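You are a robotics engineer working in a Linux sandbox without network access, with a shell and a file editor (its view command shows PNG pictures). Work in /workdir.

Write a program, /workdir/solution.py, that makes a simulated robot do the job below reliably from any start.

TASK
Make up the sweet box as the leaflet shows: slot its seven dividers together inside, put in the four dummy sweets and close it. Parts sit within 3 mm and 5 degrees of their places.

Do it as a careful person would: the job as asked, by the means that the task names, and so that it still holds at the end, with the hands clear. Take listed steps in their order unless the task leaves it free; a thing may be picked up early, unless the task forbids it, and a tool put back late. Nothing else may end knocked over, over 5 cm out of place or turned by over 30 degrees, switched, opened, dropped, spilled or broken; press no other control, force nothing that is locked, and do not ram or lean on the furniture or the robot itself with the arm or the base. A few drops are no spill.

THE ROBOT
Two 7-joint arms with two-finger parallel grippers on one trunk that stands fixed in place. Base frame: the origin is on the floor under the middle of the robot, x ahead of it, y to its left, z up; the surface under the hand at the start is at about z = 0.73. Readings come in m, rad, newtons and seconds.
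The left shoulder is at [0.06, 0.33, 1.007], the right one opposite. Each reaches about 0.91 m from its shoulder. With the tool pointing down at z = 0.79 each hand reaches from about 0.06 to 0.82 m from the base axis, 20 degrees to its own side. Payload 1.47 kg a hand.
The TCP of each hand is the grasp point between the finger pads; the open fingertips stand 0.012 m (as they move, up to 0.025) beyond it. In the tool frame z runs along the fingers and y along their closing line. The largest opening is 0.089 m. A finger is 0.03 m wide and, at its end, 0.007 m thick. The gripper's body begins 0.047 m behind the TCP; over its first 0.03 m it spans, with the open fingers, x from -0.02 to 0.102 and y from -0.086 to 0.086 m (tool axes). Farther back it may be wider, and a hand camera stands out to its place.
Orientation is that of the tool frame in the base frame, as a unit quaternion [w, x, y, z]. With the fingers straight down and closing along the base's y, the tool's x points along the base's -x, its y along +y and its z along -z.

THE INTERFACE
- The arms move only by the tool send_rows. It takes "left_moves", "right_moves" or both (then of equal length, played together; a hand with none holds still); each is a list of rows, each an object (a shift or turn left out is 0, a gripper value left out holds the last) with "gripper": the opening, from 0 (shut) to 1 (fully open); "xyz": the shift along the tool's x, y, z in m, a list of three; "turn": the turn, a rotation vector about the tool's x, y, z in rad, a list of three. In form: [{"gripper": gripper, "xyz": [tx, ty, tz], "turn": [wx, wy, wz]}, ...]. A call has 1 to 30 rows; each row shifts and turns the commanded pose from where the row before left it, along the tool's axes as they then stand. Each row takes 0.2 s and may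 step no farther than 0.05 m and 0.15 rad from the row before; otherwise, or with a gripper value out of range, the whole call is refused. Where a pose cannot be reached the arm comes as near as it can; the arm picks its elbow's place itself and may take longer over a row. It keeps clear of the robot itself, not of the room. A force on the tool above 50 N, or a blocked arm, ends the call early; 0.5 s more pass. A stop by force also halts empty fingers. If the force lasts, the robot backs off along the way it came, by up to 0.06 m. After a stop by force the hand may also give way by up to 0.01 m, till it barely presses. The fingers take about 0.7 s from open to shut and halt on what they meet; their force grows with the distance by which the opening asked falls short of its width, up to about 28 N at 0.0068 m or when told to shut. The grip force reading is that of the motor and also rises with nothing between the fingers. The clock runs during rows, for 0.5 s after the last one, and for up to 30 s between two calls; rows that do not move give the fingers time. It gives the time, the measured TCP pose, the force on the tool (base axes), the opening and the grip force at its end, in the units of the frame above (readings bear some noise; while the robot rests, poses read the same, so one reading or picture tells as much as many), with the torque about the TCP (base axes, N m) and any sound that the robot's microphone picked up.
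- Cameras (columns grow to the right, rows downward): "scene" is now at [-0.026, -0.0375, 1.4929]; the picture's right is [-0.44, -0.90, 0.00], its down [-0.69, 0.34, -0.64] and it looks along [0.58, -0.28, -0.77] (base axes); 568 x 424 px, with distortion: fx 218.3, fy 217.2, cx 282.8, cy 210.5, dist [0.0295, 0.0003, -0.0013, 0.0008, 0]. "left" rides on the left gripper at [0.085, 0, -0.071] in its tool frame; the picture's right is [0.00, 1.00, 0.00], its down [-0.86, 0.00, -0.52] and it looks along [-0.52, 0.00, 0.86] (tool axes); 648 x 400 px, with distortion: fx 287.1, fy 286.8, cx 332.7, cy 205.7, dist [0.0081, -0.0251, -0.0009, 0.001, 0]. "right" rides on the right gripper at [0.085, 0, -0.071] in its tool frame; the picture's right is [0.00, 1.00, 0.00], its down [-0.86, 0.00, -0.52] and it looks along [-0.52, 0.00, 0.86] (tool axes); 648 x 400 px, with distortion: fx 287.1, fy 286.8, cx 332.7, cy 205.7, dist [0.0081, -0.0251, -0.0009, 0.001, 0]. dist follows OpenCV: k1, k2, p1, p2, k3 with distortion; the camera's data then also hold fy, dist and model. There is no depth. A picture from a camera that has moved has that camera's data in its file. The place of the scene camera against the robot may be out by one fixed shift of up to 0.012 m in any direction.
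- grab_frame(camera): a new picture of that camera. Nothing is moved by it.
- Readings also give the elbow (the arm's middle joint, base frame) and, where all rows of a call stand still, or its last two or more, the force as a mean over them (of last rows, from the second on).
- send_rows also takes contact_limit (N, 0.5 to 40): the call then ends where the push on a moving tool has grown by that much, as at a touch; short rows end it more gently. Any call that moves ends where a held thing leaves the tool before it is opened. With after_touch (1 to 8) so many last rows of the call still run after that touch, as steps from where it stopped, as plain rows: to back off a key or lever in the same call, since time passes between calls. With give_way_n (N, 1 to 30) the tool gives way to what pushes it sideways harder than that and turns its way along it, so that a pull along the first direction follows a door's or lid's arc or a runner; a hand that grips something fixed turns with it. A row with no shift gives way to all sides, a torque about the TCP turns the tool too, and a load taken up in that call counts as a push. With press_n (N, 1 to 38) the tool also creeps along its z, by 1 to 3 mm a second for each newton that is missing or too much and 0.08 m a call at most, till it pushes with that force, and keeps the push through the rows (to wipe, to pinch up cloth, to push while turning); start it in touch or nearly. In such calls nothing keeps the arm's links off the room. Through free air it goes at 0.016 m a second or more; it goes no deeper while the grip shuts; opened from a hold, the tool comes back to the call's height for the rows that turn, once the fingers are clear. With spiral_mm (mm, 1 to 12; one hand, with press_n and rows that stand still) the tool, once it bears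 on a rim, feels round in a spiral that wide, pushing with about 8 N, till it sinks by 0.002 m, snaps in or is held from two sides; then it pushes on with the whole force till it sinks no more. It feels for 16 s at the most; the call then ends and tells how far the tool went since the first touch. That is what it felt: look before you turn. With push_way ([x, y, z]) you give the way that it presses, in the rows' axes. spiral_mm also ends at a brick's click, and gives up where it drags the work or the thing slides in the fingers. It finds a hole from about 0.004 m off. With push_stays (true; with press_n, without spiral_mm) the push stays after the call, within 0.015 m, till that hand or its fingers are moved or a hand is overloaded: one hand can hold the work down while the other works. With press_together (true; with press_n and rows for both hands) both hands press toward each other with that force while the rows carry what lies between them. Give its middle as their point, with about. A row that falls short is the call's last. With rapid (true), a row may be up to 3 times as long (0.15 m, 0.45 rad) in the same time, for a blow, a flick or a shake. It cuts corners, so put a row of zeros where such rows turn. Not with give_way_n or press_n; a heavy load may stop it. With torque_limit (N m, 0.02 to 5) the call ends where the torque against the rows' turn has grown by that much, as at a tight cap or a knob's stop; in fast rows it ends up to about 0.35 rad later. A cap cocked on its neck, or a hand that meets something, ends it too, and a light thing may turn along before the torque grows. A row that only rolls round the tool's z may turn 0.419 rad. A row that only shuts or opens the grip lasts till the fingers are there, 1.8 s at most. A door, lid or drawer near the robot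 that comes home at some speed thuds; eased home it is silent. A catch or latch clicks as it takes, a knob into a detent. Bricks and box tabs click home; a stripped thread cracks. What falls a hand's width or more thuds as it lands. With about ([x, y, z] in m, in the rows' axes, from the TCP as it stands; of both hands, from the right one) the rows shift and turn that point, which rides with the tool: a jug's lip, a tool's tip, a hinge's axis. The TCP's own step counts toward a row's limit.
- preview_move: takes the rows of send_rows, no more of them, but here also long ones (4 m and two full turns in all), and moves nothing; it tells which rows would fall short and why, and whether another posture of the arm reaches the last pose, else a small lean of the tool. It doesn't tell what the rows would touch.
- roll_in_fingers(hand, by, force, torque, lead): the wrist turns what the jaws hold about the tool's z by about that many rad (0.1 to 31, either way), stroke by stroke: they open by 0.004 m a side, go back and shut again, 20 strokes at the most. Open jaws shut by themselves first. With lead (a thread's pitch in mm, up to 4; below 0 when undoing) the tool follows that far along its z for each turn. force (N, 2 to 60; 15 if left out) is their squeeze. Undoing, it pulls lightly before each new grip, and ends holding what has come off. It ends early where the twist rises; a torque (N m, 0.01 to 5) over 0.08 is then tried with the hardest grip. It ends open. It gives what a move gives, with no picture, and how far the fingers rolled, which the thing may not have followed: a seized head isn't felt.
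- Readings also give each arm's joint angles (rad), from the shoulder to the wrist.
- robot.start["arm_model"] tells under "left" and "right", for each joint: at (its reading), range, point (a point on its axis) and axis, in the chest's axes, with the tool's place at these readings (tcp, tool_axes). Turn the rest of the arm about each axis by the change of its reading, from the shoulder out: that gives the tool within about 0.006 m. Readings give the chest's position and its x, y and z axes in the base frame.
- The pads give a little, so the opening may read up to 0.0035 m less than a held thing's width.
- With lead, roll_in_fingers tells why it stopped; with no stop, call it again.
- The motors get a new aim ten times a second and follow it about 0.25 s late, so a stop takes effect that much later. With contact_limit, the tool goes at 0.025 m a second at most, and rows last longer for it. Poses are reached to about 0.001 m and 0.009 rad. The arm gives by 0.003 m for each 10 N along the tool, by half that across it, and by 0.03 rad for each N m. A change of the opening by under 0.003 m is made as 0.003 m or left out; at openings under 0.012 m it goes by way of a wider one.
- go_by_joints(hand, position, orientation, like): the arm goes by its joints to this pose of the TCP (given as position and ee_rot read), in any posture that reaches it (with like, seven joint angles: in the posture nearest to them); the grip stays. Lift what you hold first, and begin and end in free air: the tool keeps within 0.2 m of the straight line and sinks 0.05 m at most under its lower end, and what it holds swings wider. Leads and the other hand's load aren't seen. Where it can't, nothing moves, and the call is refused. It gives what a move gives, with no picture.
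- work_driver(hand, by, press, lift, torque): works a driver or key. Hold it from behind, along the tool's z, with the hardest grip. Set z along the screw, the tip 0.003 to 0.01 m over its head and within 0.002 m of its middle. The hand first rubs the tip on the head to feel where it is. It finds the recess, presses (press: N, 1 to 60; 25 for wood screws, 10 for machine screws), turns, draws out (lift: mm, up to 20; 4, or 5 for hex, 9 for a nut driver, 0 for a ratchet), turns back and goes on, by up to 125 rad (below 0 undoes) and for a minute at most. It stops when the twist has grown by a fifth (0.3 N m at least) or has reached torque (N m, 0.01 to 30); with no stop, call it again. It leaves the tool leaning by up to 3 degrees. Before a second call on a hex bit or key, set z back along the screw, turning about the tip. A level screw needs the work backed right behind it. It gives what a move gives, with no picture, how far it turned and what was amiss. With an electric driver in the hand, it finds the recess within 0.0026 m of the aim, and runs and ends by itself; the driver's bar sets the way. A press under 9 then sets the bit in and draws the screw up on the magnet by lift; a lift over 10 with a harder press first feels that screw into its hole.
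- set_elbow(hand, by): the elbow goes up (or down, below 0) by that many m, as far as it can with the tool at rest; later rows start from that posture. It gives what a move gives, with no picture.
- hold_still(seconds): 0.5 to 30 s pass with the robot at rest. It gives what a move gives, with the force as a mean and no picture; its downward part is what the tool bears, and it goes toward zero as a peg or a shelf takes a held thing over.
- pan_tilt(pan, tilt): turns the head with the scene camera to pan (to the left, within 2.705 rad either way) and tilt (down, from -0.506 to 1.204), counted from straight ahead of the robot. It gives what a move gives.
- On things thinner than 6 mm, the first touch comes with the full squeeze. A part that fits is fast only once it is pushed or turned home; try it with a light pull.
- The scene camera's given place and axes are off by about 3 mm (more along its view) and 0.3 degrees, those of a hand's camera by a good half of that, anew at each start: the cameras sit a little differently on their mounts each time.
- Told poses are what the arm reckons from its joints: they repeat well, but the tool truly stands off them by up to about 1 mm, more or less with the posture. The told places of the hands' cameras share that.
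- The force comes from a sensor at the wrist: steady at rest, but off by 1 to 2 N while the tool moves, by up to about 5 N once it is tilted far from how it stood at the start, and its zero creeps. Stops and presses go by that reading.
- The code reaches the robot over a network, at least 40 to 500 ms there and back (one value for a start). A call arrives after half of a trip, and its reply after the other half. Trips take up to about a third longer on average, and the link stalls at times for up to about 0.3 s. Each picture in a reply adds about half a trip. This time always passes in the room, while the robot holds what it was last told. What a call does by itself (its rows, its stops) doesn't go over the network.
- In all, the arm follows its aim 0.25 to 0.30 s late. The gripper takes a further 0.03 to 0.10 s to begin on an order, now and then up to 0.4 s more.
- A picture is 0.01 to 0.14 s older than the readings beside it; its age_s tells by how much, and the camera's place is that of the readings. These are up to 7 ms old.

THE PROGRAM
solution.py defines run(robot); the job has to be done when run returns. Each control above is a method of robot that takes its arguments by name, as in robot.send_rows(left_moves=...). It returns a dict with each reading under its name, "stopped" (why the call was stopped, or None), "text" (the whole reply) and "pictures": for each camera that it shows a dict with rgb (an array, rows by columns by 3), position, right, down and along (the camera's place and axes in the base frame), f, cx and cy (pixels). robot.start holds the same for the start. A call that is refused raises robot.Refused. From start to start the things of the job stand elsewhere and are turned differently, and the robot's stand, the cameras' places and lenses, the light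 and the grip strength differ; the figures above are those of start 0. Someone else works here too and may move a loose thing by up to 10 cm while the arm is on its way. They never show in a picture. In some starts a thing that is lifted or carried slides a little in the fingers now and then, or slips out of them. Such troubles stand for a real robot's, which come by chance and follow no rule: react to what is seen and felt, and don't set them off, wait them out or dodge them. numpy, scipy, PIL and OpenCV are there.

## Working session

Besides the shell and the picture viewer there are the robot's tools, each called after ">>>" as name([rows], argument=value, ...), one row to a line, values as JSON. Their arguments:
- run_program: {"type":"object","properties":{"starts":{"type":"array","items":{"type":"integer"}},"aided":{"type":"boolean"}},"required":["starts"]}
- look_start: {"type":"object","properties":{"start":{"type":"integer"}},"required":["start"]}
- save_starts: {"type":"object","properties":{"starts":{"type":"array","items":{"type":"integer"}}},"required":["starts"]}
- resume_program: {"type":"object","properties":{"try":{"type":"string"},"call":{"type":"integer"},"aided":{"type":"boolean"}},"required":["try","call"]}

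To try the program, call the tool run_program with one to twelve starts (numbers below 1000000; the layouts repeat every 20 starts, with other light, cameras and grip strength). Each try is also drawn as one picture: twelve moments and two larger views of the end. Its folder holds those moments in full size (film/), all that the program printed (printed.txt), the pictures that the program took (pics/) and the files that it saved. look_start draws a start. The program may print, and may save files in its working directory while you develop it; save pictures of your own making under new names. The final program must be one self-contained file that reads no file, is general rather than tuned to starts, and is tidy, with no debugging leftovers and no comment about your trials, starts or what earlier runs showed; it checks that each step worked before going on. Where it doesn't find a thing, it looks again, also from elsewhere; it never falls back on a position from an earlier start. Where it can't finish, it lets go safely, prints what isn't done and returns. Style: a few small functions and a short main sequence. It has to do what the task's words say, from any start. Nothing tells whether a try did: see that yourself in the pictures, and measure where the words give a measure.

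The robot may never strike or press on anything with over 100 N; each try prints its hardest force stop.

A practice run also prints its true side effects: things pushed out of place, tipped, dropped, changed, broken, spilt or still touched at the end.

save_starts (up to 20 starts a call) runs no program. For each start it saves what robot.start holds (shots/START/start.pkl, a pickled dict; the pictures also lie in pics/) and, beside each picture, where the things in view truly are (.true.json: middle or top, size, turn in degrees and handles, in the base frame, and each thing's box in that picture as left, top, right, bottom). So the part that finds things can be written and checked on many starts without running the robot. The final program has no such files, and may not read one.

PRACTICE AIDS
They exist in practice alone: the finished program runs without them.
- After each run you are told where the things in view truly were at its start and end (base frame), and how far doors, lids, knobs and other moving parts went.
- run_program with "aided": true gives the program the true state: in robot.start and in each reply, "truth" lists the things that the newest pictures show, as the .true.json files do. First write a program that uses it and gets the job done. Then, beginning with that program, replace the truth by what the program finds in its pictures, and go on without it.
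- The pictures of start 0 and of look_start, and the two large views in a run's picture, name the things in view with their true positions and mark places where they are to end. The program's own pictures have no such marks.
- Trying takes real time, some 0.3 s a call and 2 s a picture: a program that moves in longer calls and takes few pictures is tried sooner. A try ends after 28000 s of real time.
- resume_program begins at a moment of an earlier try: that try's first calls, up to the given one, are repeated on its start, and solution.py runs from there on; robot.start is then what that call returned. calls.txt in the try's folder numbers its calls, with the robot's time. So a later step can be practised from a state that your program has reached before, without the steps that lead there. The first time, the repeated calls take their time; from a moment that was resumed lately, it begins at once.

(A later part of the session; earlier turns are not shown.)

```bash
cd /workdir/dev; sed -n 1,330p b_act.py
```

```text
# ---------------------------------------------------------------- moving

SAFE_Z, LOOK_Z = 0.845, 0.95
HOME_JOINTS = [0.27, -0.744, -0.538, 2.482, -0.358, 1.346, -1.62]
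GRIPPER_BODY = [block((-20, 102), 86, (-77, -47)), block((-45, 102), 70, (-250, -77))]


class Mishap(Exception):
    """A step did not work."""


def walls_of(things, but):
    return np.concatenate([np.empty((0, 3))] + [carry(thing.pose, thing.kind.walls) for thing in things if thing is not but])


def crowding(tool, width, points):
    """A cost for the gripper's nearness to these points: none from 5 mm on."""
    points = carry(inv(tool), points[norm(points - tool[:3, 3], axis=1) < 0.25])
    depth = max(depth_in(part, points).max(initial=-1) for part in finger_blocks(width) + GRIPPER_BODY)
    return min(max(depth / 0.005 + 1, 0) ** 2 * 4, 25)


class Hand:
    """One arm with its gripper and camera. hold is the pose of the thing it carries, in the tool frame."""

    def __init__(self, robot, side, readings):
        self.robot, self.side, self.readings = robot, side, readings
        self.sign = 1 if side == "left" else -1
        self.shoulder = np.array([0.06, 0.33 * self.sign, 1.007])
        self.correction, self.gains = np.eye(4), None
        self.grip = self.hold = self.source = None
        self.parked, self.free_x = False, 0.55

    @property
    def pose(self):
        pose = shift(*self.readings[self.side + "_position"])
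        pose[:3, :3] = Rotation.from_quat(np.roll(self.readings[self.side + "_ee_rot"], -1)).as_matrix()
        return pose

    @property
    def width(self):
        return self.readings[self.side + "_gripper_width"]

    def upright(self, point, twist):
        """Fingers down at the point; the wrist's twist runs from 0 (camera toward the shoulder) to 300."""
        x, y = point[:2] - self.shoulder[:2]
        return shift(*point) @ turn("z", np.degrees(np.arctan2(y, x)) + self.sign * twist) @ turn("y", 180)

    def twist(self, tool):
        halfway = (tool[:3, 2] - Z) / (norm(tool[:3, 2] - Z) + 1e-9)
        x_down = tool[:3, 0] - 2 * (tool[:3, 0] @ halfway) * halfway
        x, y, _ = self.upright(tool[:3, 3] - 0.247 * tool[:3, 2], 150)[:3, :3].T @ x_down
        return 150 - self.sign * np.degrees(np.arctan2(y, x))

    def strain(self, tool):
        """A cost for this pose of the tool: small where the arm takes it with ease, over 5 where it cannot."""
        wrist = tool[:3, 3] - 0.247 * tool[:3, 2] - self.shoulder
        along = wrist @ tool[:3, 2]
        stretch = np.hypot(along, norm(wrist - along * tool[:3, 2]) - 0.076)
        reach = np.exp((stretch - 0.622) / 0.008) + np.exp((0.24 - norm(wrist)) / 0.02)
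        twist = self.twist(tool)
        return reach + np.exp((-5 - twist) / 10) + (twist / 200) ** 4 + 2 * (1 + tool[2, 2]) ** 2

    def rows(self, poses, step=0.04):
        rows = []
        for start, end in zip((self.pose, *poses), poses):
            way, rotation = np.split(difference(start, end), 2)
            count = int(max(norm(way) / step, norm(rotation) / 0.12) + 0.98)
            rows += [{"xyz": Rotation.from_rotvec(-rotation * k / count).apply(way / count).tolist(),
                      "turn": (rotation / count).tolist()} for k in range(count)]
        return rows

    def send(self, rows, **options):
        """Runs the rows and tells whether a touch ended them."""
        self.parked = False
        for first in range(0, len(rows), 30):
            reply = self.robot.send_rows(**{self.side + "_moves": rows[first:first + 30]}, **options)
            self.readings.update(reply)
            if reply["stopped"]:
                if "as was asked" not in reply["stopped"]:
                    raise Mishap(reply["stopped"])
                return True
        return False

    def is_at(self, goal):
        error = difference(self.pose, goal)
        return norm(error[:3]) < 0.007 and norm(error[3:]) < 0.05

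    def move(self, *poses):
        self.send(self.rows(poses))
        if not self.is_at(poses[-1]):
            raise Mishap(f"the {self.side} arm falls short")

    def feel(self, goal, force):
        """Goes slowly toward the goal till the tool touches something."""
        return self.send(self.rows([goal], 0.004), contact_limit=force)

    def settle(self, goal):
        """Goes to a goal close by as exactly as the arm can."""
        self.move(goal)
        for _ in range(4):
            self.send([{"xyz": [0, 0, 0]}])
            error = difference(self.pose, goal)
            if abs(error[:3]).max() < 0.00055 and abs(error[3:]).max() < 0.0055:
                break
            self.send([{"xyz": (0.8 * error[:3]).tolist(), "turn": (0.8 * error[3:]).tolist()}])

    def jump(self, goal):
        """Goes to the goal by the joints, in the posture nearest to that of rest."""
        orientation = np.roll(Rotation.from_matrix(goal[:3, :3]).as_quat(), 1)
        reply = self.robot.go_by_joints(hand=self.side, position=goal[:3, 3].tolist(),
                                        orientation=orientation.tolist(), like=HOME_JOINTS)
        self.readings.update(reply)
        if reply["stopped"]:
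            raise Mishap(reply["stopped"])

    def travel(self, goal):
        """Goes to the goal above the things, turning only well before the leaflet and within the wrist's range."""
        start, end = (shift(z=max(SAFE_Z - pose[2, 3], 0)) @ pose for pose in (self.pose, goal))
        first, last = (shift(x=min(self.free_x - pose[0, 3], 0)) @ pose for pose in (start, end))
        middle = self.upright((first + last)[:3, 3] / 2, (self.twist(first) + self.twist(last)) / 2)
        self.send(self.rows([start, first, middle, last]))
        if not self.is_at(last):
            self.jump(last)
        self.move(end, goal)

    def park(self):
        home = shift(0.33, 0.45 * self.sign, 1.0) @ turn("z", 90 * self.sign) @ turn("y", 180)
        if not self.parked:
            if self.gains is not None:
                self.travel(home)
            self.jump(home)
        self.parked = True

    def open(self, width):
        self.grip = None
        if abs(width - self.width) > 0.002:
            self.send([{"gripper": min(width / OPEN, 1)}])

    def holds(self):
        return (self.grip is not None and self.readings[self.side + "_grip_force"] > 8
                and self.grip.squeeze + 0.001 < self.width < self.grip.span + 0.003)

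    def take(self, grip, pose):
        """Shuts on the thing at this pose; the fingers centre it and square it to their pads."""
        self.send([{"gripper": grip.squeeze / OPEN}])
        self.send([{"xyz": [0, 0, 0]}])
        self.grip, error = grip, difference(pose @ grip.tool, self.pose)
        self.hold = inv(grip.tool @ nudge(error[None] * [1, 0, 1, 0, 1, 0])[0])
        if not self.holds():
            raise Mishap("the fingers shut on nothing")

    def look(self):
        self.send([{"xyz": [0, 0, 0]}])
        view = View(self.robot.grab_frame(camera=self.side)["pictures"][self.side], self.correction, self.gains)
        for part in finger_blocks(self.width):
            view.hide(self.pose, part)
        return view

    def calibrate(self):
        """Takes the camera's colours from the table and its true place from the open fingers."""
        self.open(OPEN)
        self.send([{"xyz": [0, 0, 0]}])
        view = View(self.robot.grab_frame(camera=self.side)["pictures"][self.side])
        fingers, share = fit([view], FINGERS, view.told, spread(2, 2, 3, 0.2, 0.2, 0.2))
        if share < 0.3:
            raise Mishap("the fingers do not show in the hand's camera")
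        self.correction, self.gains = inv(fingers) @ view.told, view.gains


# ---------------------------------------------------------------- the job


def place(x, y, z, yaw=0):
    """A part's place in the box, from mm; x runs along the box, z up from its rim."""
    return shift(x / 1000, y / 1000, z / 1000) @ turn("z", yaw)


STEPS = ([(LONG, place(0, y, -18)) for y in (-34, 0, 34)]
         + [(SHORT, place(x, 0, -18, 90)) for x in (-17, 17, -51, 51)]
         + [(BLUE, place(34 * side, -17 * side, -16.25, 90)) for side in (-1, 1)]
         + [(GREEN, place(34 * side, 17 * side, -16.25, 90)) for side in (-1, 1)]
         + [(LID, place(0, 0, 4))])
RAILS, ASIDE = [place(x, -35, -33) for x in (185, 285)], place(137, 0, -20, 90)
AROUND = [(-0.1, 0.2), (0.1, 0.42), (0.22, -0.38), (-0.1, -0.2), (0, -0.45), (-0.1, 0.42), (0.3, 0.38)]
LOOKOUTS = {DIVIDERS: [(0.035, 0.235), (0, 0), (0.15, 0.02), (0.2, 0.22), (0.13, -0.2)] + AROUND,
            SWEETS: [(0.15, 0.02), (0.13, -0.2), (0.2, 0.22), (0, 0), (0.035, 0.235)] + AROUND,
            (LID,): [(0, -0.24), (0, 0), (0.15, -0.3), (0.035, 0.235)] + AROUND}
TRIES = 10
HOVER = shift(z=0.035)
MEETING = shift(0.44, 0.06, 0.88)


class Job:
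    """The two hands and what is known of the things: the box, the leaflet, the loose parts and those in place."""

    def __init__(self, robot):
        self.robot, readings = robot, dict(robot.start)
        self.hands = [Hand(robot, side, readings) for side in ("left", "right")]
        self.box = self.leaflet = None
        self.rails, self.stock, self.done = [], [], []
        self.scene_error, self.trouble = np.eye(4), MEETING[:2, 3]
        self.rng, self.mishaps = np.random.default_rng(1), 0

    def other(self, hand):
        return self.hands[hand is self.hands[0]]

    def travel(self, hand, goal):
        self.other(hand).park()
        hand.travel(goal)

    def known(self):
        placed = [Thing(kind, self.box @ at) for kind, at in self.done]
        return [Thing(BOX, self.box), Thing(LEAFLET, self.leaflet), *self.rails, *placed, *self.stock]

    def has(self, kind):
        return any(thing.kind is kind for thing in self.stock)

    def is_on_box(self, kind, pose):
        return (abs(carry(inv(self.box) @ pose, kind.walls)[:, :2]) < (0.09, 0.069)).all(1).any()

    def settled(self, kind, pose):
        return pose if self.is_on_box(kind, pose) else levelled(kind, pose)

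    # ---- finding

    def sight(self, view, kind, radius, least):
        """The pose of a large thing in a picture of the head's camera, or None."""
        pose, _ = search([view], kind, kind.rests[:1], ((0.55, -0.05), radius))
        if pose is None:
            return None
        pose, share = fit([view], kind, pose, spread(10, 10, 1, 0.2, 0.2, 5))
        return levelled(kind, self.scene_error @ pose) if share > least else None

    def overview(self):
        """Finds the box, the leaflet and the lid with the head's camera, the arms out of its way."""
        for hand in self.hands:
            hand.park()
        for pan in (None, -0.2, -0.6, 0.2):
            if pan is not None:
                self.robot.pan_tilt(pan=pan, tilt=0.9)
            view = View(self.robot.grab_frame(camera="scene")["pictures"]["scene"])
            box = self.sight(view, BOX, 0.35, 0.75)
            if box is not None and (self.box is None or norm((box - self.box)[:2, 3]) > 0.012):
                self.box = box @ turn("z", 180 * (box[1, 0] < 0))
            if (leaflet := self.sight(view, LEAFLET, 0.5, 0.25)) is not None:
                self.leaflet = leaflet
            if not self.has(LID) and (lid := self.sight(view, LID, 0.7, 0.55)) is not None:
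                self.stock.append(Thing(LID, lid))
            if self.box is not None and self.leaflet is not None:
                for hand in self.hands:
                    hand.free_x = self.leaflet[0, 3] - 0.08
                return
        raise Mishap("the box and the leaflet are not in sight")

    def measure_box(self, views, doubt=4):
        """Sets the box's pose from the pictures and tells whether it shows in them."""
        pose, share = fit(views, BOX, self.box, spread(doubt, doubt, 1, 0.15, 0.15, doubt / 2))
        if share > 0.6:
            self.box = frame(pose[:3, 3], (*pose[:2, 0], 0), Z)
        for view in views:
            view.box = self.box
        return share > 0.6

    def need_box(self, view, doubt=4):
        if not self.measure_box([view], doubt):
            raise Mishap("the box is not where it was")

    def get_ready(self):
        """Finds the box and squares the three cameras with each other."""
        self.overview()
        seen = self.box
        for hand in self.hands:
            self.travel(hand, hand.upright(self.box[:3, 3] + (-0.03, 0.1 * hand.sign, 0.16), 45))
            hand.calibrate()
            self.need_box(hand.look(), 10)
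        error = shift(*(self.box - seen)[:2, 3])
        self.scene_error, self.leaflet = error @ self.scene_error, error @ self.leaflet
        self.stock = [Thing(thing.kind, error @ thing.pose) for thing in self.stock]
        self.rails = [Thing(RAIL, self.box @ at) for at in RAILS]

    def look_over(self, spot):
        """Pictures of the spot from three sides. The parts known near it are measured anew, or forgotten."""
        above = np.array([min(spot[0], self.hands[0].free_x + 0.1), spot[1], LOOK_Z])
        hand = min(self.hands, key=lambda hand: norm(above - hand.shoulder) + 0.08 * hand.parked)
        while hand.strain(hand.upright(above, 75)) > 1 and above[0] > 0.3:
            above[0] -= 0.02
        hand.open(OPEN)
        views = []
        for twist in (15, 75, 135) + self.rng.uniform(0, 30 * min(self.mishaps, 1), 3):
            self.travel(hand, hand.upright(above, twist) @ shift(x=0.03))
            views.append(hand.look())
        if norm(self.box[:2, 3] - spot) < 0.25:
            self.measure_box(views, 5)
        for thing in [thing for thing in self.stock if norm(thing.pose[:2, 3] - spot) < 0.16]:
            pose, thing.share = fit(views, thing.kind, thing.pose, spread(6, 4, 1.5, 1, 1, 2))
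            thing.pose = self.settled(thing.kind, pose)
            if thing.share < 0.65:
                self.stock.remove(thing)
        return views

    def take_stock(self, kind):
        """Looks over the table, first where something went wrong, till it knows the loose parts of this sort."""
        sort = next(sort for sort in LOOKOUTS if kind in sort)
        wanted = Counter(kind for kind, _ in STEPS[len(self.done):] if kind in sort)
        spots = [self.trouble] * (self.mishaps > 0) + [self.box[:2, 3] + spot for spot in LOOKOUTS[sort]]
        views = []
        for count in range(len(spots)):
            spot = spots.pop(0)
            views = views[-3:] + self.look_over(spot)
            known = [thing for thing in self.known() if thing.kind in (*sort, LID, LEAFLET)]
            for thing in survey(views, known, wanted - Counter(thing.kind for thing in self.stock), (spot, 0.18)):
                if thing.share > 0.82 or norm(thing.pose[:2, 3] - spot) < 0.04:
                    self.stock.append(Thing(thing.kind, self.settled(thing.kind, thing.pose)))
                else:
                    spots.insert(0, thing.pose[:2, 3])
            missing = wanted - Counter(thing.kind for thing in self.stock)
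            if not missing or count > 5 and self.has(kind):
                return

    # ---- handling

    def seat(self, hand, at, hold):
        """The easiest pose of the tool that has the thing held in its place."""
        return min((self.box @ at @ turn("z", spin) @ inv(hold) for spin in (0, 180)), key=hand.strain)

    def choose(self, kind, at):
        """The thing of this kind, the hand and the grip that are easiest and keep clearest of all else."""
```

```bash
cd /workdir/dev; sed -n 330,700p b_act.py; cat c_dev.py; cat d_drop.py; cat ed.py; cat summ.py
```

```text
        """The thing of this kind, the hand and the grip that are easiest and keep clearest of all else."""
        options = []
        for thing in (thing for thing in self.stock if thing.kind is kind):
            walls, corners = walls_of(self.known(), thing), carry(thing.pose, kind.corners)
            covered = depth_in(np.r_[corners + 0.004 * Z, corners + 0.03 * Z], walls_of(self.stock, thing)).max(initial=0) > 0
            on_box = self.is_on_box(kind, thing.pose)
            for pose in (thing.pose @ turn("z", spin) for spin in kind.spins):
                for grip, hand in product(kind.grips + (pinches(kind, pose) if kind in DIVIDERS else []), self.hands):
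                    tool = pose @ grip.tool
                    if tool[2, 2] < -0.7 and hand.strain(tool) < 8:
                        placer, final = (hand, grip) if grip.final else (self.other(hand), kind.grips[0])
                        cost = (grip.cost + hand.strain(tool) + crowding(tool, grip.opening, walls) + 8 * covered
                                + min(placer.strain(self.seat(placer, at, inv(final.tool))), 6 + 20 * grip.final)
                                + 0.3 * hand.parked - 4 * (abs(pose[2, 2]) < 0.99) - 30 * on_box
                                + self.rng.random() * self.mishaps / 2)
                        options.append((cost, thing, pose, hand, grip))
        if not options:
            raise Mishap(f"no {kind.name} is within reach")
        return min(options, key=lambda option: option[0])[1:]

    def pick_up(self, thing, pose, hand, grip):
        self.stock.remove(thing)
        hand.open(grip.opening)
        self.travel(hand, pose @ grip.tool @ shift(z=-0.045))
        doubt = 6 if thing.kind is LID else 2
        view = hand.look()
        view.box = self.box
        pose, share = fit([view], thing.kind, pose, spread(doubt, doubt, 1.5, 1, 1, doubt / 2))
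        if share < 0.5:
            raise Mishap(f"the {thing.kind.name} is not where it was")
        pose = self.settled(thing.kind, pose)
        hand.move(pose @ grip.tool @ shift(z=-0.03))
        hand.feel(pose @ grip.tool, 4)
        if not hand.is_at(pose @ grip.tool):
            raise Mishap("something is in the fingers' way")
        hand.take(grip, pose)
        from_box = grip.final and thing.kind is not LID and self.is_on_box(thing.kind, pose)
        hand.source = self.seat(hand, ASIDE, hand.hold) if from_box else hand.pose
        hand.move(shift(z=max(SAFE_Z - hand.pose[2, 3], 0.03)) @ hand.pose)

    def measure_hold(self, hand, kind):
        """Looks where the thing sits in the fingers; gives the picture with the thing hidden."""
        view = hand.look()
        play = kind.play if hand.grip.final else (3, 2, 3, 6, 3, 2)
        pose, share = fit([view], kind, hand.pose @ hand.hold, spread(*play))
        if not hand.holds() or share < 0.3:
            raise Mishap(f"the {kind.name} is not in the fingers")
        hand.hold = inv(hand.pose) @ pose
        view.hide(pose, kind.corners)
        return view

    def meetings(self, giver, kind, at):
        """Each way for the other hand to take the thing by a final grip: cost, grip, spin and the giver's pose."""
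        taker = self.other(giver)
        parts = finger_blocks(giver.width) + GRIPPER_BODY
        giver_skin = np.concatenate([skin(part, 400)[0] for part in parts])
        for spin, grip in product(kind.spins, (grip for grip in kind.grips if grip.final)):
            between = giver.hold @ turn("z", spin) @ grip.tool
            cost = (grip.cost + crowding(between, grip.opening, giver_skin)
                    + taker.strain(self.seat(taker, at, inv(grip.tool))))
            across = (Z - between[:3, 2]) / norm(Z - between[:3, 2])
            pair = frame(giver.hold[:3, 3], np.cross(X, across) / norm(np.cross(X, across)), across)
            for roll, yaw in product(range(0, 360, 45), (-20, 0, 20)):
                giving = MEETING @ turn("z", yaw) @ turn("x", 90 * giver.sign) @ turn("z", roll) @ inv(pair)
                yield cost + giver.strain(giving) + taker.strain(giving @ between), grip, spin, giving

    def hand_over(self, giver, kind, at):
        """Passes the thing to the other hand, which takes it by its top."""
        taker = self.other(giver)
        self.measure_hold(giver, kind)
        _, grip, spin, giving = min(self.meetings(giver, kind, at), key=lambda option: option[0])
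        self.travel(giver, giving)
        giver.settle(giving)
        self.measure_hold(giver, kind)
        pose = giver.pose @ giver.hold @ turn("z", spin)
        taker.source = self.seat(taker, ASIDE, inv(grip.tool))
        taker.open(grip.opening)
        taker.travel(pose @ grip.tool @ shift(z=-0.12))
        taker.settle(pose @ grip.tool @ shift(z=-0.025))
        if taker.feel(pose @ grip.tool, 5):
            raise Mishap("the hands do not meet")
        taker.settle(pose @ grip.tool)
        taker.take(grip, pose)
        giver.open(giver.grip.opening)
        giver.move(giver.pose @ shift(z=-0.12))
        giver.park()
        return taker

    def insert(self, hand, kind, at):
        """Lowers the thing into its place, a little to one side or the other if it catches, and lets go."""
        self.travel(hand, HOVER @ self.seat(hand, at, hand.hold))
        for x, y in ((0, 0), (0, 0), (1, 0), (-1, 0), (0, 1), (0, -1), (2, 0), (-2, 0)):
            view = self.measure_hold(hand, kind)
            if kind is not LID:
                self.need_box(view)
            goal = self.seat(hand, at @ shift(x / 1000, y / 1000), hand.hold)
            hand.move(HOVER @ goal)
            hand.settle(shift(z=0.022 if kind is LID else 0.027 if kind is SHORT else 0.033) @ goal)
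            hand.feel(shift(z=-0.003) @ goal, 6 if kind is LID else 4)
            seated = hand.pose[2, 3] - goal[2, 3] < 0.0015 + max(0.006, 0.766 - self.tips_z(hand, goal))
            if seated:
                hand.open(hand.width + 0.012)
            hand.move(HOVER @ goal)
            if seated:
                return
        raise Mishap(f"the {kind.name} does not go into its place")

    @staticmethod
    def tips_z(hand, tool):
        return carry(tool, np.concatenate(finger_blocks(hand.width)))[:, 2].min()

    def press_home(self, hand, at):
        """Pushes a divider down with the shut fingertips and feels whether its top is level with the others'."""
        goal = self.seat(hand, at, inv(grip((0, 0, 12), X, -Z, 0, 0).tool))
        hand.open(0)
        if hand.parked or norm((hand.pose - goal)[:2, 3]) > 0.04:
            self.travel(hand, HOVER @ goal)
        hand.move(shift(z=0.016) @ goal)
        hand.feel(shift(z=-0.004) @ goal, 5)
        height = hand.pose[2, 3] - goal[2, 3]
        hand.move(HOVER @ goal)
        if not -0.0035 < height < 0.002:
            raise Mishap("the divider does not go down")

    def check_place(self, hand, kind, at):
        """Looks whether the thing sits in its place."""
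        view = self.look_into_box(hand, kind, at)
        if kind is not LID:
            self.need_box(view)
        for other, its_place in self.done * (kind in DIVIDERS):
            view.hide(self.box @ its_place, other.corners, 0)
        pose, share = fit([view], kind, self.box @ at, spread(2, 2, 1, 2, 2, 2))
        error = difference(self.box @ at, pose)
        if share < 0.4 or norm(error[:2]) > 0.003 or abs(error[2]) > 0.003 or norm(error[3:]) > np.radians(5):
            raise Mishap(f"the {kind.name} does not sit in its place")

    def look_into_box(self, hand, kind, at):
        self.travel(hand, shift(z=0.06) @ self.seat(hand, at, inv(kind.grips[0].tool)))
        hand.open(OPEN)
        return hand.look()

    def fetch_and_insert(self, kind, at):
        thing, pose, hand, grip = self.choose(kind, at)
        if kind is LID and not self.is_on_box(kind, pose):
            self.need_box(self.look_into_box(hand, kind, at))
        self.pick_up(thing, pose, hand, grip)
        if not grip.final:
            hand = self.hand_over(hand, kind, at)
        self.insert(hand, kind, at)
        return hand

    def put_in(self, kind, at):
        """One step of the leaflet. A part that a mishap has left in or just over its place is not fetched again."""
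        if self.mishaps or not self.has(kind):
            self.take_stock(kind)
        there = [thing for thing in self.stock if thing.kind is kind and thing.pose[2, 2] > 0.995
                 and norm((thing.pose - self.box @ at)[:2, 3]) < 0.005]
        if there and self.mishaps % 2:
            self.stock.remove(there[0])
            hand = min(self.hands, key=lambda hand: hand.strain(self.seat(hand, at, inv(kind.grips[0].tool))))
        else:
            hand = self.fetch_and_insert(kind, at)
        if kind in DIVIDERS:
            self.press_home(hand, at)
        self.check_place(hand, kind, at)
        self.done.append((kind, at))

    # ---- trouble

    def free_hands(self):
        """Takes the empty hands away, and puts what a hand still holds back where it was taken."""
        for hand in sorted(self.hands, key=Hand.holds):
            if hand.holds():
                hand.travel(shift(z=0.04) @ hand.source)
                hand.settle(shift(z=0.015) @ hand.source)
                hand.feel(hand.source, 4)
            if not hand.parked:
                self.trouble = hand.pose[:2, 3]
                hand.open(min(hand.width + 0.012, OPEN))
                hand.move(hand.pose @ shift(z=-0.05))
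                hand.park()

    def persist(self, step, *arguments):
        """Does a step and tells whether it worked. After a mishap it frees the hands, looks and begins anew."""
        for self.mishaps in range(TRIES):
            try:
                if self.mishaps:
                    self.free_hands()
                    self.overview()
                step(*arguments)
                return True
            except (Mishap, self.robot.Refused) as mishap:
                reason = mishap
        print(f"Given up: {reason}")
        return False


def run(robot):
    job = Job(robot)
    if job.persist(job.get_ready):
        for kind, at in STEPS:
            if not job.persist(job.put_in, kind, at):
                break
    job.persist(job.free_hands)
    for kind, _ in STEPS[len(job.done):]:
        print(f"Not in its place: a {kind.name}")


# ======================= development harness (not part of the final program)
import json, pickle, traceback, time
np.set_printoptions(suppress=True, linewidth=200, precision=4)
def log(*a):
    with open("log.txt", "a") as f: print(*a, file=f)
STATE = dict(n=0, truth=[], pic=0)
class Spy:
    def __init__(s, robot):
        s._r = robot; s.start = robot.start; s.Refused = robot.Refused
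        s._f = open('trace.jsonl', 'w'); s._log('start', {}, robot.start); s._read = dict(robot.start)
    def _log(s, name, kw, r):
        d = {k: v for k, v in r.items() if k not in ('pictures', 'arm_model', 'text')}
        s._f.write(json.dumps(dict(n=STATE['n'], call=name, kw=kw, r=d), default=lambda o: np.asarray(o).tolist()) + '\n'); s._f.flush()
    def __getattr__(s, name):
        f = getattr(s._r, name)
        def g(**kw):
            STATE['n'] += 1
            try: r = f(**kw)
            except s.Refused as e:
                log(STATE['n'], 'REFUSED', name, str(e)[:200]); raise
            s._log(name, kw, r)
            for k, v in r.items():
                if 'reach' in k or 'sound' in k or 'clear' in k or 'heard' in k: log(STATE['n'], '  !', k, str(v)[:200])
            if r.get('stopped') and 'as was asked' not in r['stopped']: log(STATE['n'], '  ! STOP', r['stopped'][:200])
            if name == 'grab_frame':
                STATE['truth'] = r.get('truth') or []
                pickle.dump(dict(pic=r['pictures'][kw['camera']], truth=STATE['truth'], read={k: v for k, v in s._read.items() if k not in ('pictures', 'truth', 'arm_model')}), open(f"p{STATE['n']:04d}.pkl", 'wb'))
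            else: s._read.update(r)
            r.pop('truth', None)
            return r
        return g
def ypr(P): return Rotation.from_matrix(P[:3, :3]).as_euler('ZYX', degrees=True).round(1)
def versus(kind, pose):
    key = {'box': 'sweet box', 'lid': 'window lid'}.get(kind.name, kind.name.replace(' sweet', ' dummy sweet'))
    c = [t for t in STATE['truth'] if t['name'] == key]
    if not c: return ''
    p = carry(pose, np.array([[0, 0, {'box': -0.017, 'lid': -0.0025}.get(kind.name, 0)]]))[0]
    t = min(c, key=lambda t: norm(np.array(t['centre']) - p))
    return f"err {((p - t['centre']) * 1e3).round(1)} T yaw {t['yaw']} tilt {t['tilt']}"
_fit = fit
def fit(views, kind, guess, doubt):
    pose, share = _fit(views, kind, guess, doubt)
    import sys
    d = difference(guess, pose)
    log(STATE['n'], '   fit', sys._getframe(1).f_code.co_name, kind.name, f'q{share:.2f}', pose[:3, 3].round(4), ypr(pose), 'd', (d[:3] * 1e3).round(1), np.degrees(d[3:]).round(1), versus(kind, pose))
    return pose, share
def wrap(cls, name, after=None):
    f = getattr(cls, name)
    def g(self, *a):
        if after is None: log(STATE['n'], name, *[x.name if isinstance(x, Kind) else x.side for x in a if isinstance(x, (Kind, Hand))])
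        try: r = f(self, *a)
        except Mishap as e:
            if not getattr(e, 'logged', 0):
                e.logged = 1; log(STATE['n'], 'MISHAP in', name, str(e)[:150]); print(STATE['n'], 'mishap', name, str(e)[:70])
            raise
        if after: log(STATE['n'], ' ', name, after(self, a, r))
        return r
    setattr(cls, name, g)
for _n in ('overview', 'get_ready', 'take_stock', 'look_over', 'pick_up', 'hand_over', 'insert', 'press_home', 'put_in', 'free_hands'): wrap(Job, _n)
wrap(Job, 'choose', lambda s, a, r: (r[2].side, r[1][:3, 3].round(3), ypr(r[1]), 'grip', (a[0].grips.index(r[3]) if r[3] in a[0].grips else 'pinch %s %.4f' % (r[3].tool[:3, 3].round(3), r[3].span)), 'crowd %.1f' % crowding(r[1] @ r[3].tool, r[3].opening, walls_of(s.known(), r[0])), 'twist %.0f strain %.2f' % (r[2].twist(r[1] @ r[3].tool), r[2].strain(r[1] @ r[3].tool))))
wrap(Hand, 'feel', lambda s, a, r: f"{r} left {(difference(s.pose, a[0])[:3] * 1e3).round(1)} z {s.pose[2, 3]:.4f} F {s.readings[s.side + '_ft_force']} M {s.readings[s.side + '_torque']}")
wrap(Hand, 'take', lambda s, a, r: f"{s.width} {s.readings[s.side + '_grip_force']} F {s.readings[s.side + '_ft_force']}")
wrap(Hand, 'jump', lambda s, a, r: f"{s.side} {s.pose[:3, 3].round(3)}")
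_run = run
def run(robot):
    t0 = time.process_time()
    try: _run(Spy(robot))
    except Exception:
        log(traceback.format_exc()); raise
    log('END calls', STATE['n'], 'cpu', time.process_time() - t0)


# ---- drop tests: the grip opens in mid travel
def drop_run(robot, first, last, drops, seed, u_range=(0, 1)):
    robot = Spy(robot); job = Job(robot); rng = np.random.default_rng(seed)
    for h in job.hands:
        h.open(max(h.width, 0.02)); h.move(shift(z=max(0.9 - h.pose[2, 3], 0.001)) @ h.pose)
    job.persist(job.get_ready); job.done = STEPS[:first]
    robot.grab_frame(camera='scene')
    for t in STATE['truth']:
        if t['name'] == 'divider board': job.rails = [Thing(RAIL, shift(t['centre'][0] - .035, t['centre'][1], .772) @ turn('z', 90) @ at) for at in RAILS]
    real = Job.insert; st = dict(left=0)
    def insert(self, hand, kind, at):
        if st['left'] < 1 or hand.source[2, 2] > -0.7 or abs(hand.pose[2, 3] - SAFE_Z) > 0.01: return real(self, hand, kind, at)
        st['left'] -= 1
        u = rng.uniform(*u_range); plan = []
        goal = HOVER @ self.seat(hand, at, hand.hold)
        start, end = (shift(z=max(SAFE_Z - pose[2, 3], 0)) @ pose for pose in (hand.pose, goal))
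        a, b = (shift(x=min(hand.free_x - pose[0, 3], 0)) @ pose for pose in (start, end))
        middle = hand.upright((a + b)[:3, 3] / 2, (hand.twist(a) + hand.twist(b)) / 2)
        rows = hand.rows([start, a, middle, b]) + [dict(xyz=[0, 0, 0])] * 3
        k = int(u * (len(rows) - 1)); rows[k] = dict(rows[k], gripper=min((hand.width + 0.014) / OPEN, 1))
        try: hand.send(rows[:k + 2])
        except Mishap: pass
        hand.grip = None; hand.send([dict(xyz=[0, 0, 0])] * 3)
        robot.grab_frame(camera='scene'); T = list(STATE['truth']); robot.grab_frame(camera=hand.side); T += STATE['truth']
        name = {'lid': 'window lid'}.get(kind.name, kind.name.replace(' sweet', ' dummy sweet'))
        c = {tuple(t['centre']): t for t in T if t['name'] == name and all(norm(np.array(t['centre']) - k.pose[:3, 3]) > 0.005 for k in self.known())}
        log(STATE['n'], 'DROP', f'u{u:.2f}', [(((np.array(t['centre']) - self.box[:3, 3] * [1, 1, 0]) * 1e3).round().astype(int).tolist(), t['yaw'], t['tilt']) for t in c.values()])
        raise Mishap('dropped')
    Job.insert = insert
    for kind, at in STEPS[first:last]:
        st.update(left=drops)
        if not job.persist(job.put_in, kind, at): log('GAVE UP'); break
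    job.persist(job.free_hands); log('END', STATE['n'])
import sys
class F:
    def __init__(s,p): s.p=p; s.s=open(p).read()
    def rep(s,a,b):
        assert s.s.count(a)==1,(s.s.count(a),a); s.s=s.s.replace(a,b); s.save()
    def between(s,a,b,new):
        assert s.s.count(a)==1,(s.s.count(a),a); i=s.s.index(a); j=s.s.index(b,i+1); s.s=s.s[:i]+new+s.s[j:]; s.save()
    def save(s): open(s.p,'w').write(s.s)
A,B,C=F('a_see.py'),F('b_act.py'),F('c_dev.py')
import sys,glob,re
for pat in sys.argv[1:]:
  for r in sorted(glob.glob(f'/workdir/runs/{pat}*')):
    L=open(r+'/log.txt').read().splitlines(); out=[]; cur=None; tries=''; sec=''
    for l in L:
        w=l.split()
        if len(w)>2 and w[1] in('put_in','insert','press_home','pick_up','hand_over','free_hands'): sec=w[1]
        if len(w)>2 and w[1]=='put_in': out.append(' | '+w[2][0].upper()+':')
        if len(w)>2 and w[1]=='choose': out.append(w[2][2].upper())
        if len(w)>2 and w[1]=='hand_over': out.append('H')
        if len(w)>2 and w[1]=='feel' and sec in('insert','press_home'): out.append((' ' if sec=='insert' else ' p')+'%.0f'%(float(re.search(r'left \[(.*?)\]',l)[1].split()[2])-(3 if sec=='insert' else 4)))
        m=re.search(r'fit check_place (blue|green|lid).* d \[(.*?)\]',l)
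        if m: out.append('('+','.join(m[2].split()[:2])+')')
        if 'MISHAP' in l: out.append(f' <{w[0]} '+' '.join(w[3:])[:60]+'>')
        if ' ! ' in l or 'REFUSED' in l: out.append(' {'+l[:70]+'}')
        if len(w)>1 and w[1]=='DROP': out.append('\n    '+l)
        if 'GAVE' in l: out.append(' GAVE UP')
        if 'Error' in l: out.append(l)
    print(r.split('/')[-1],''.join(out),L[-1][:30] if L[-1].startswith('END') else '')
```

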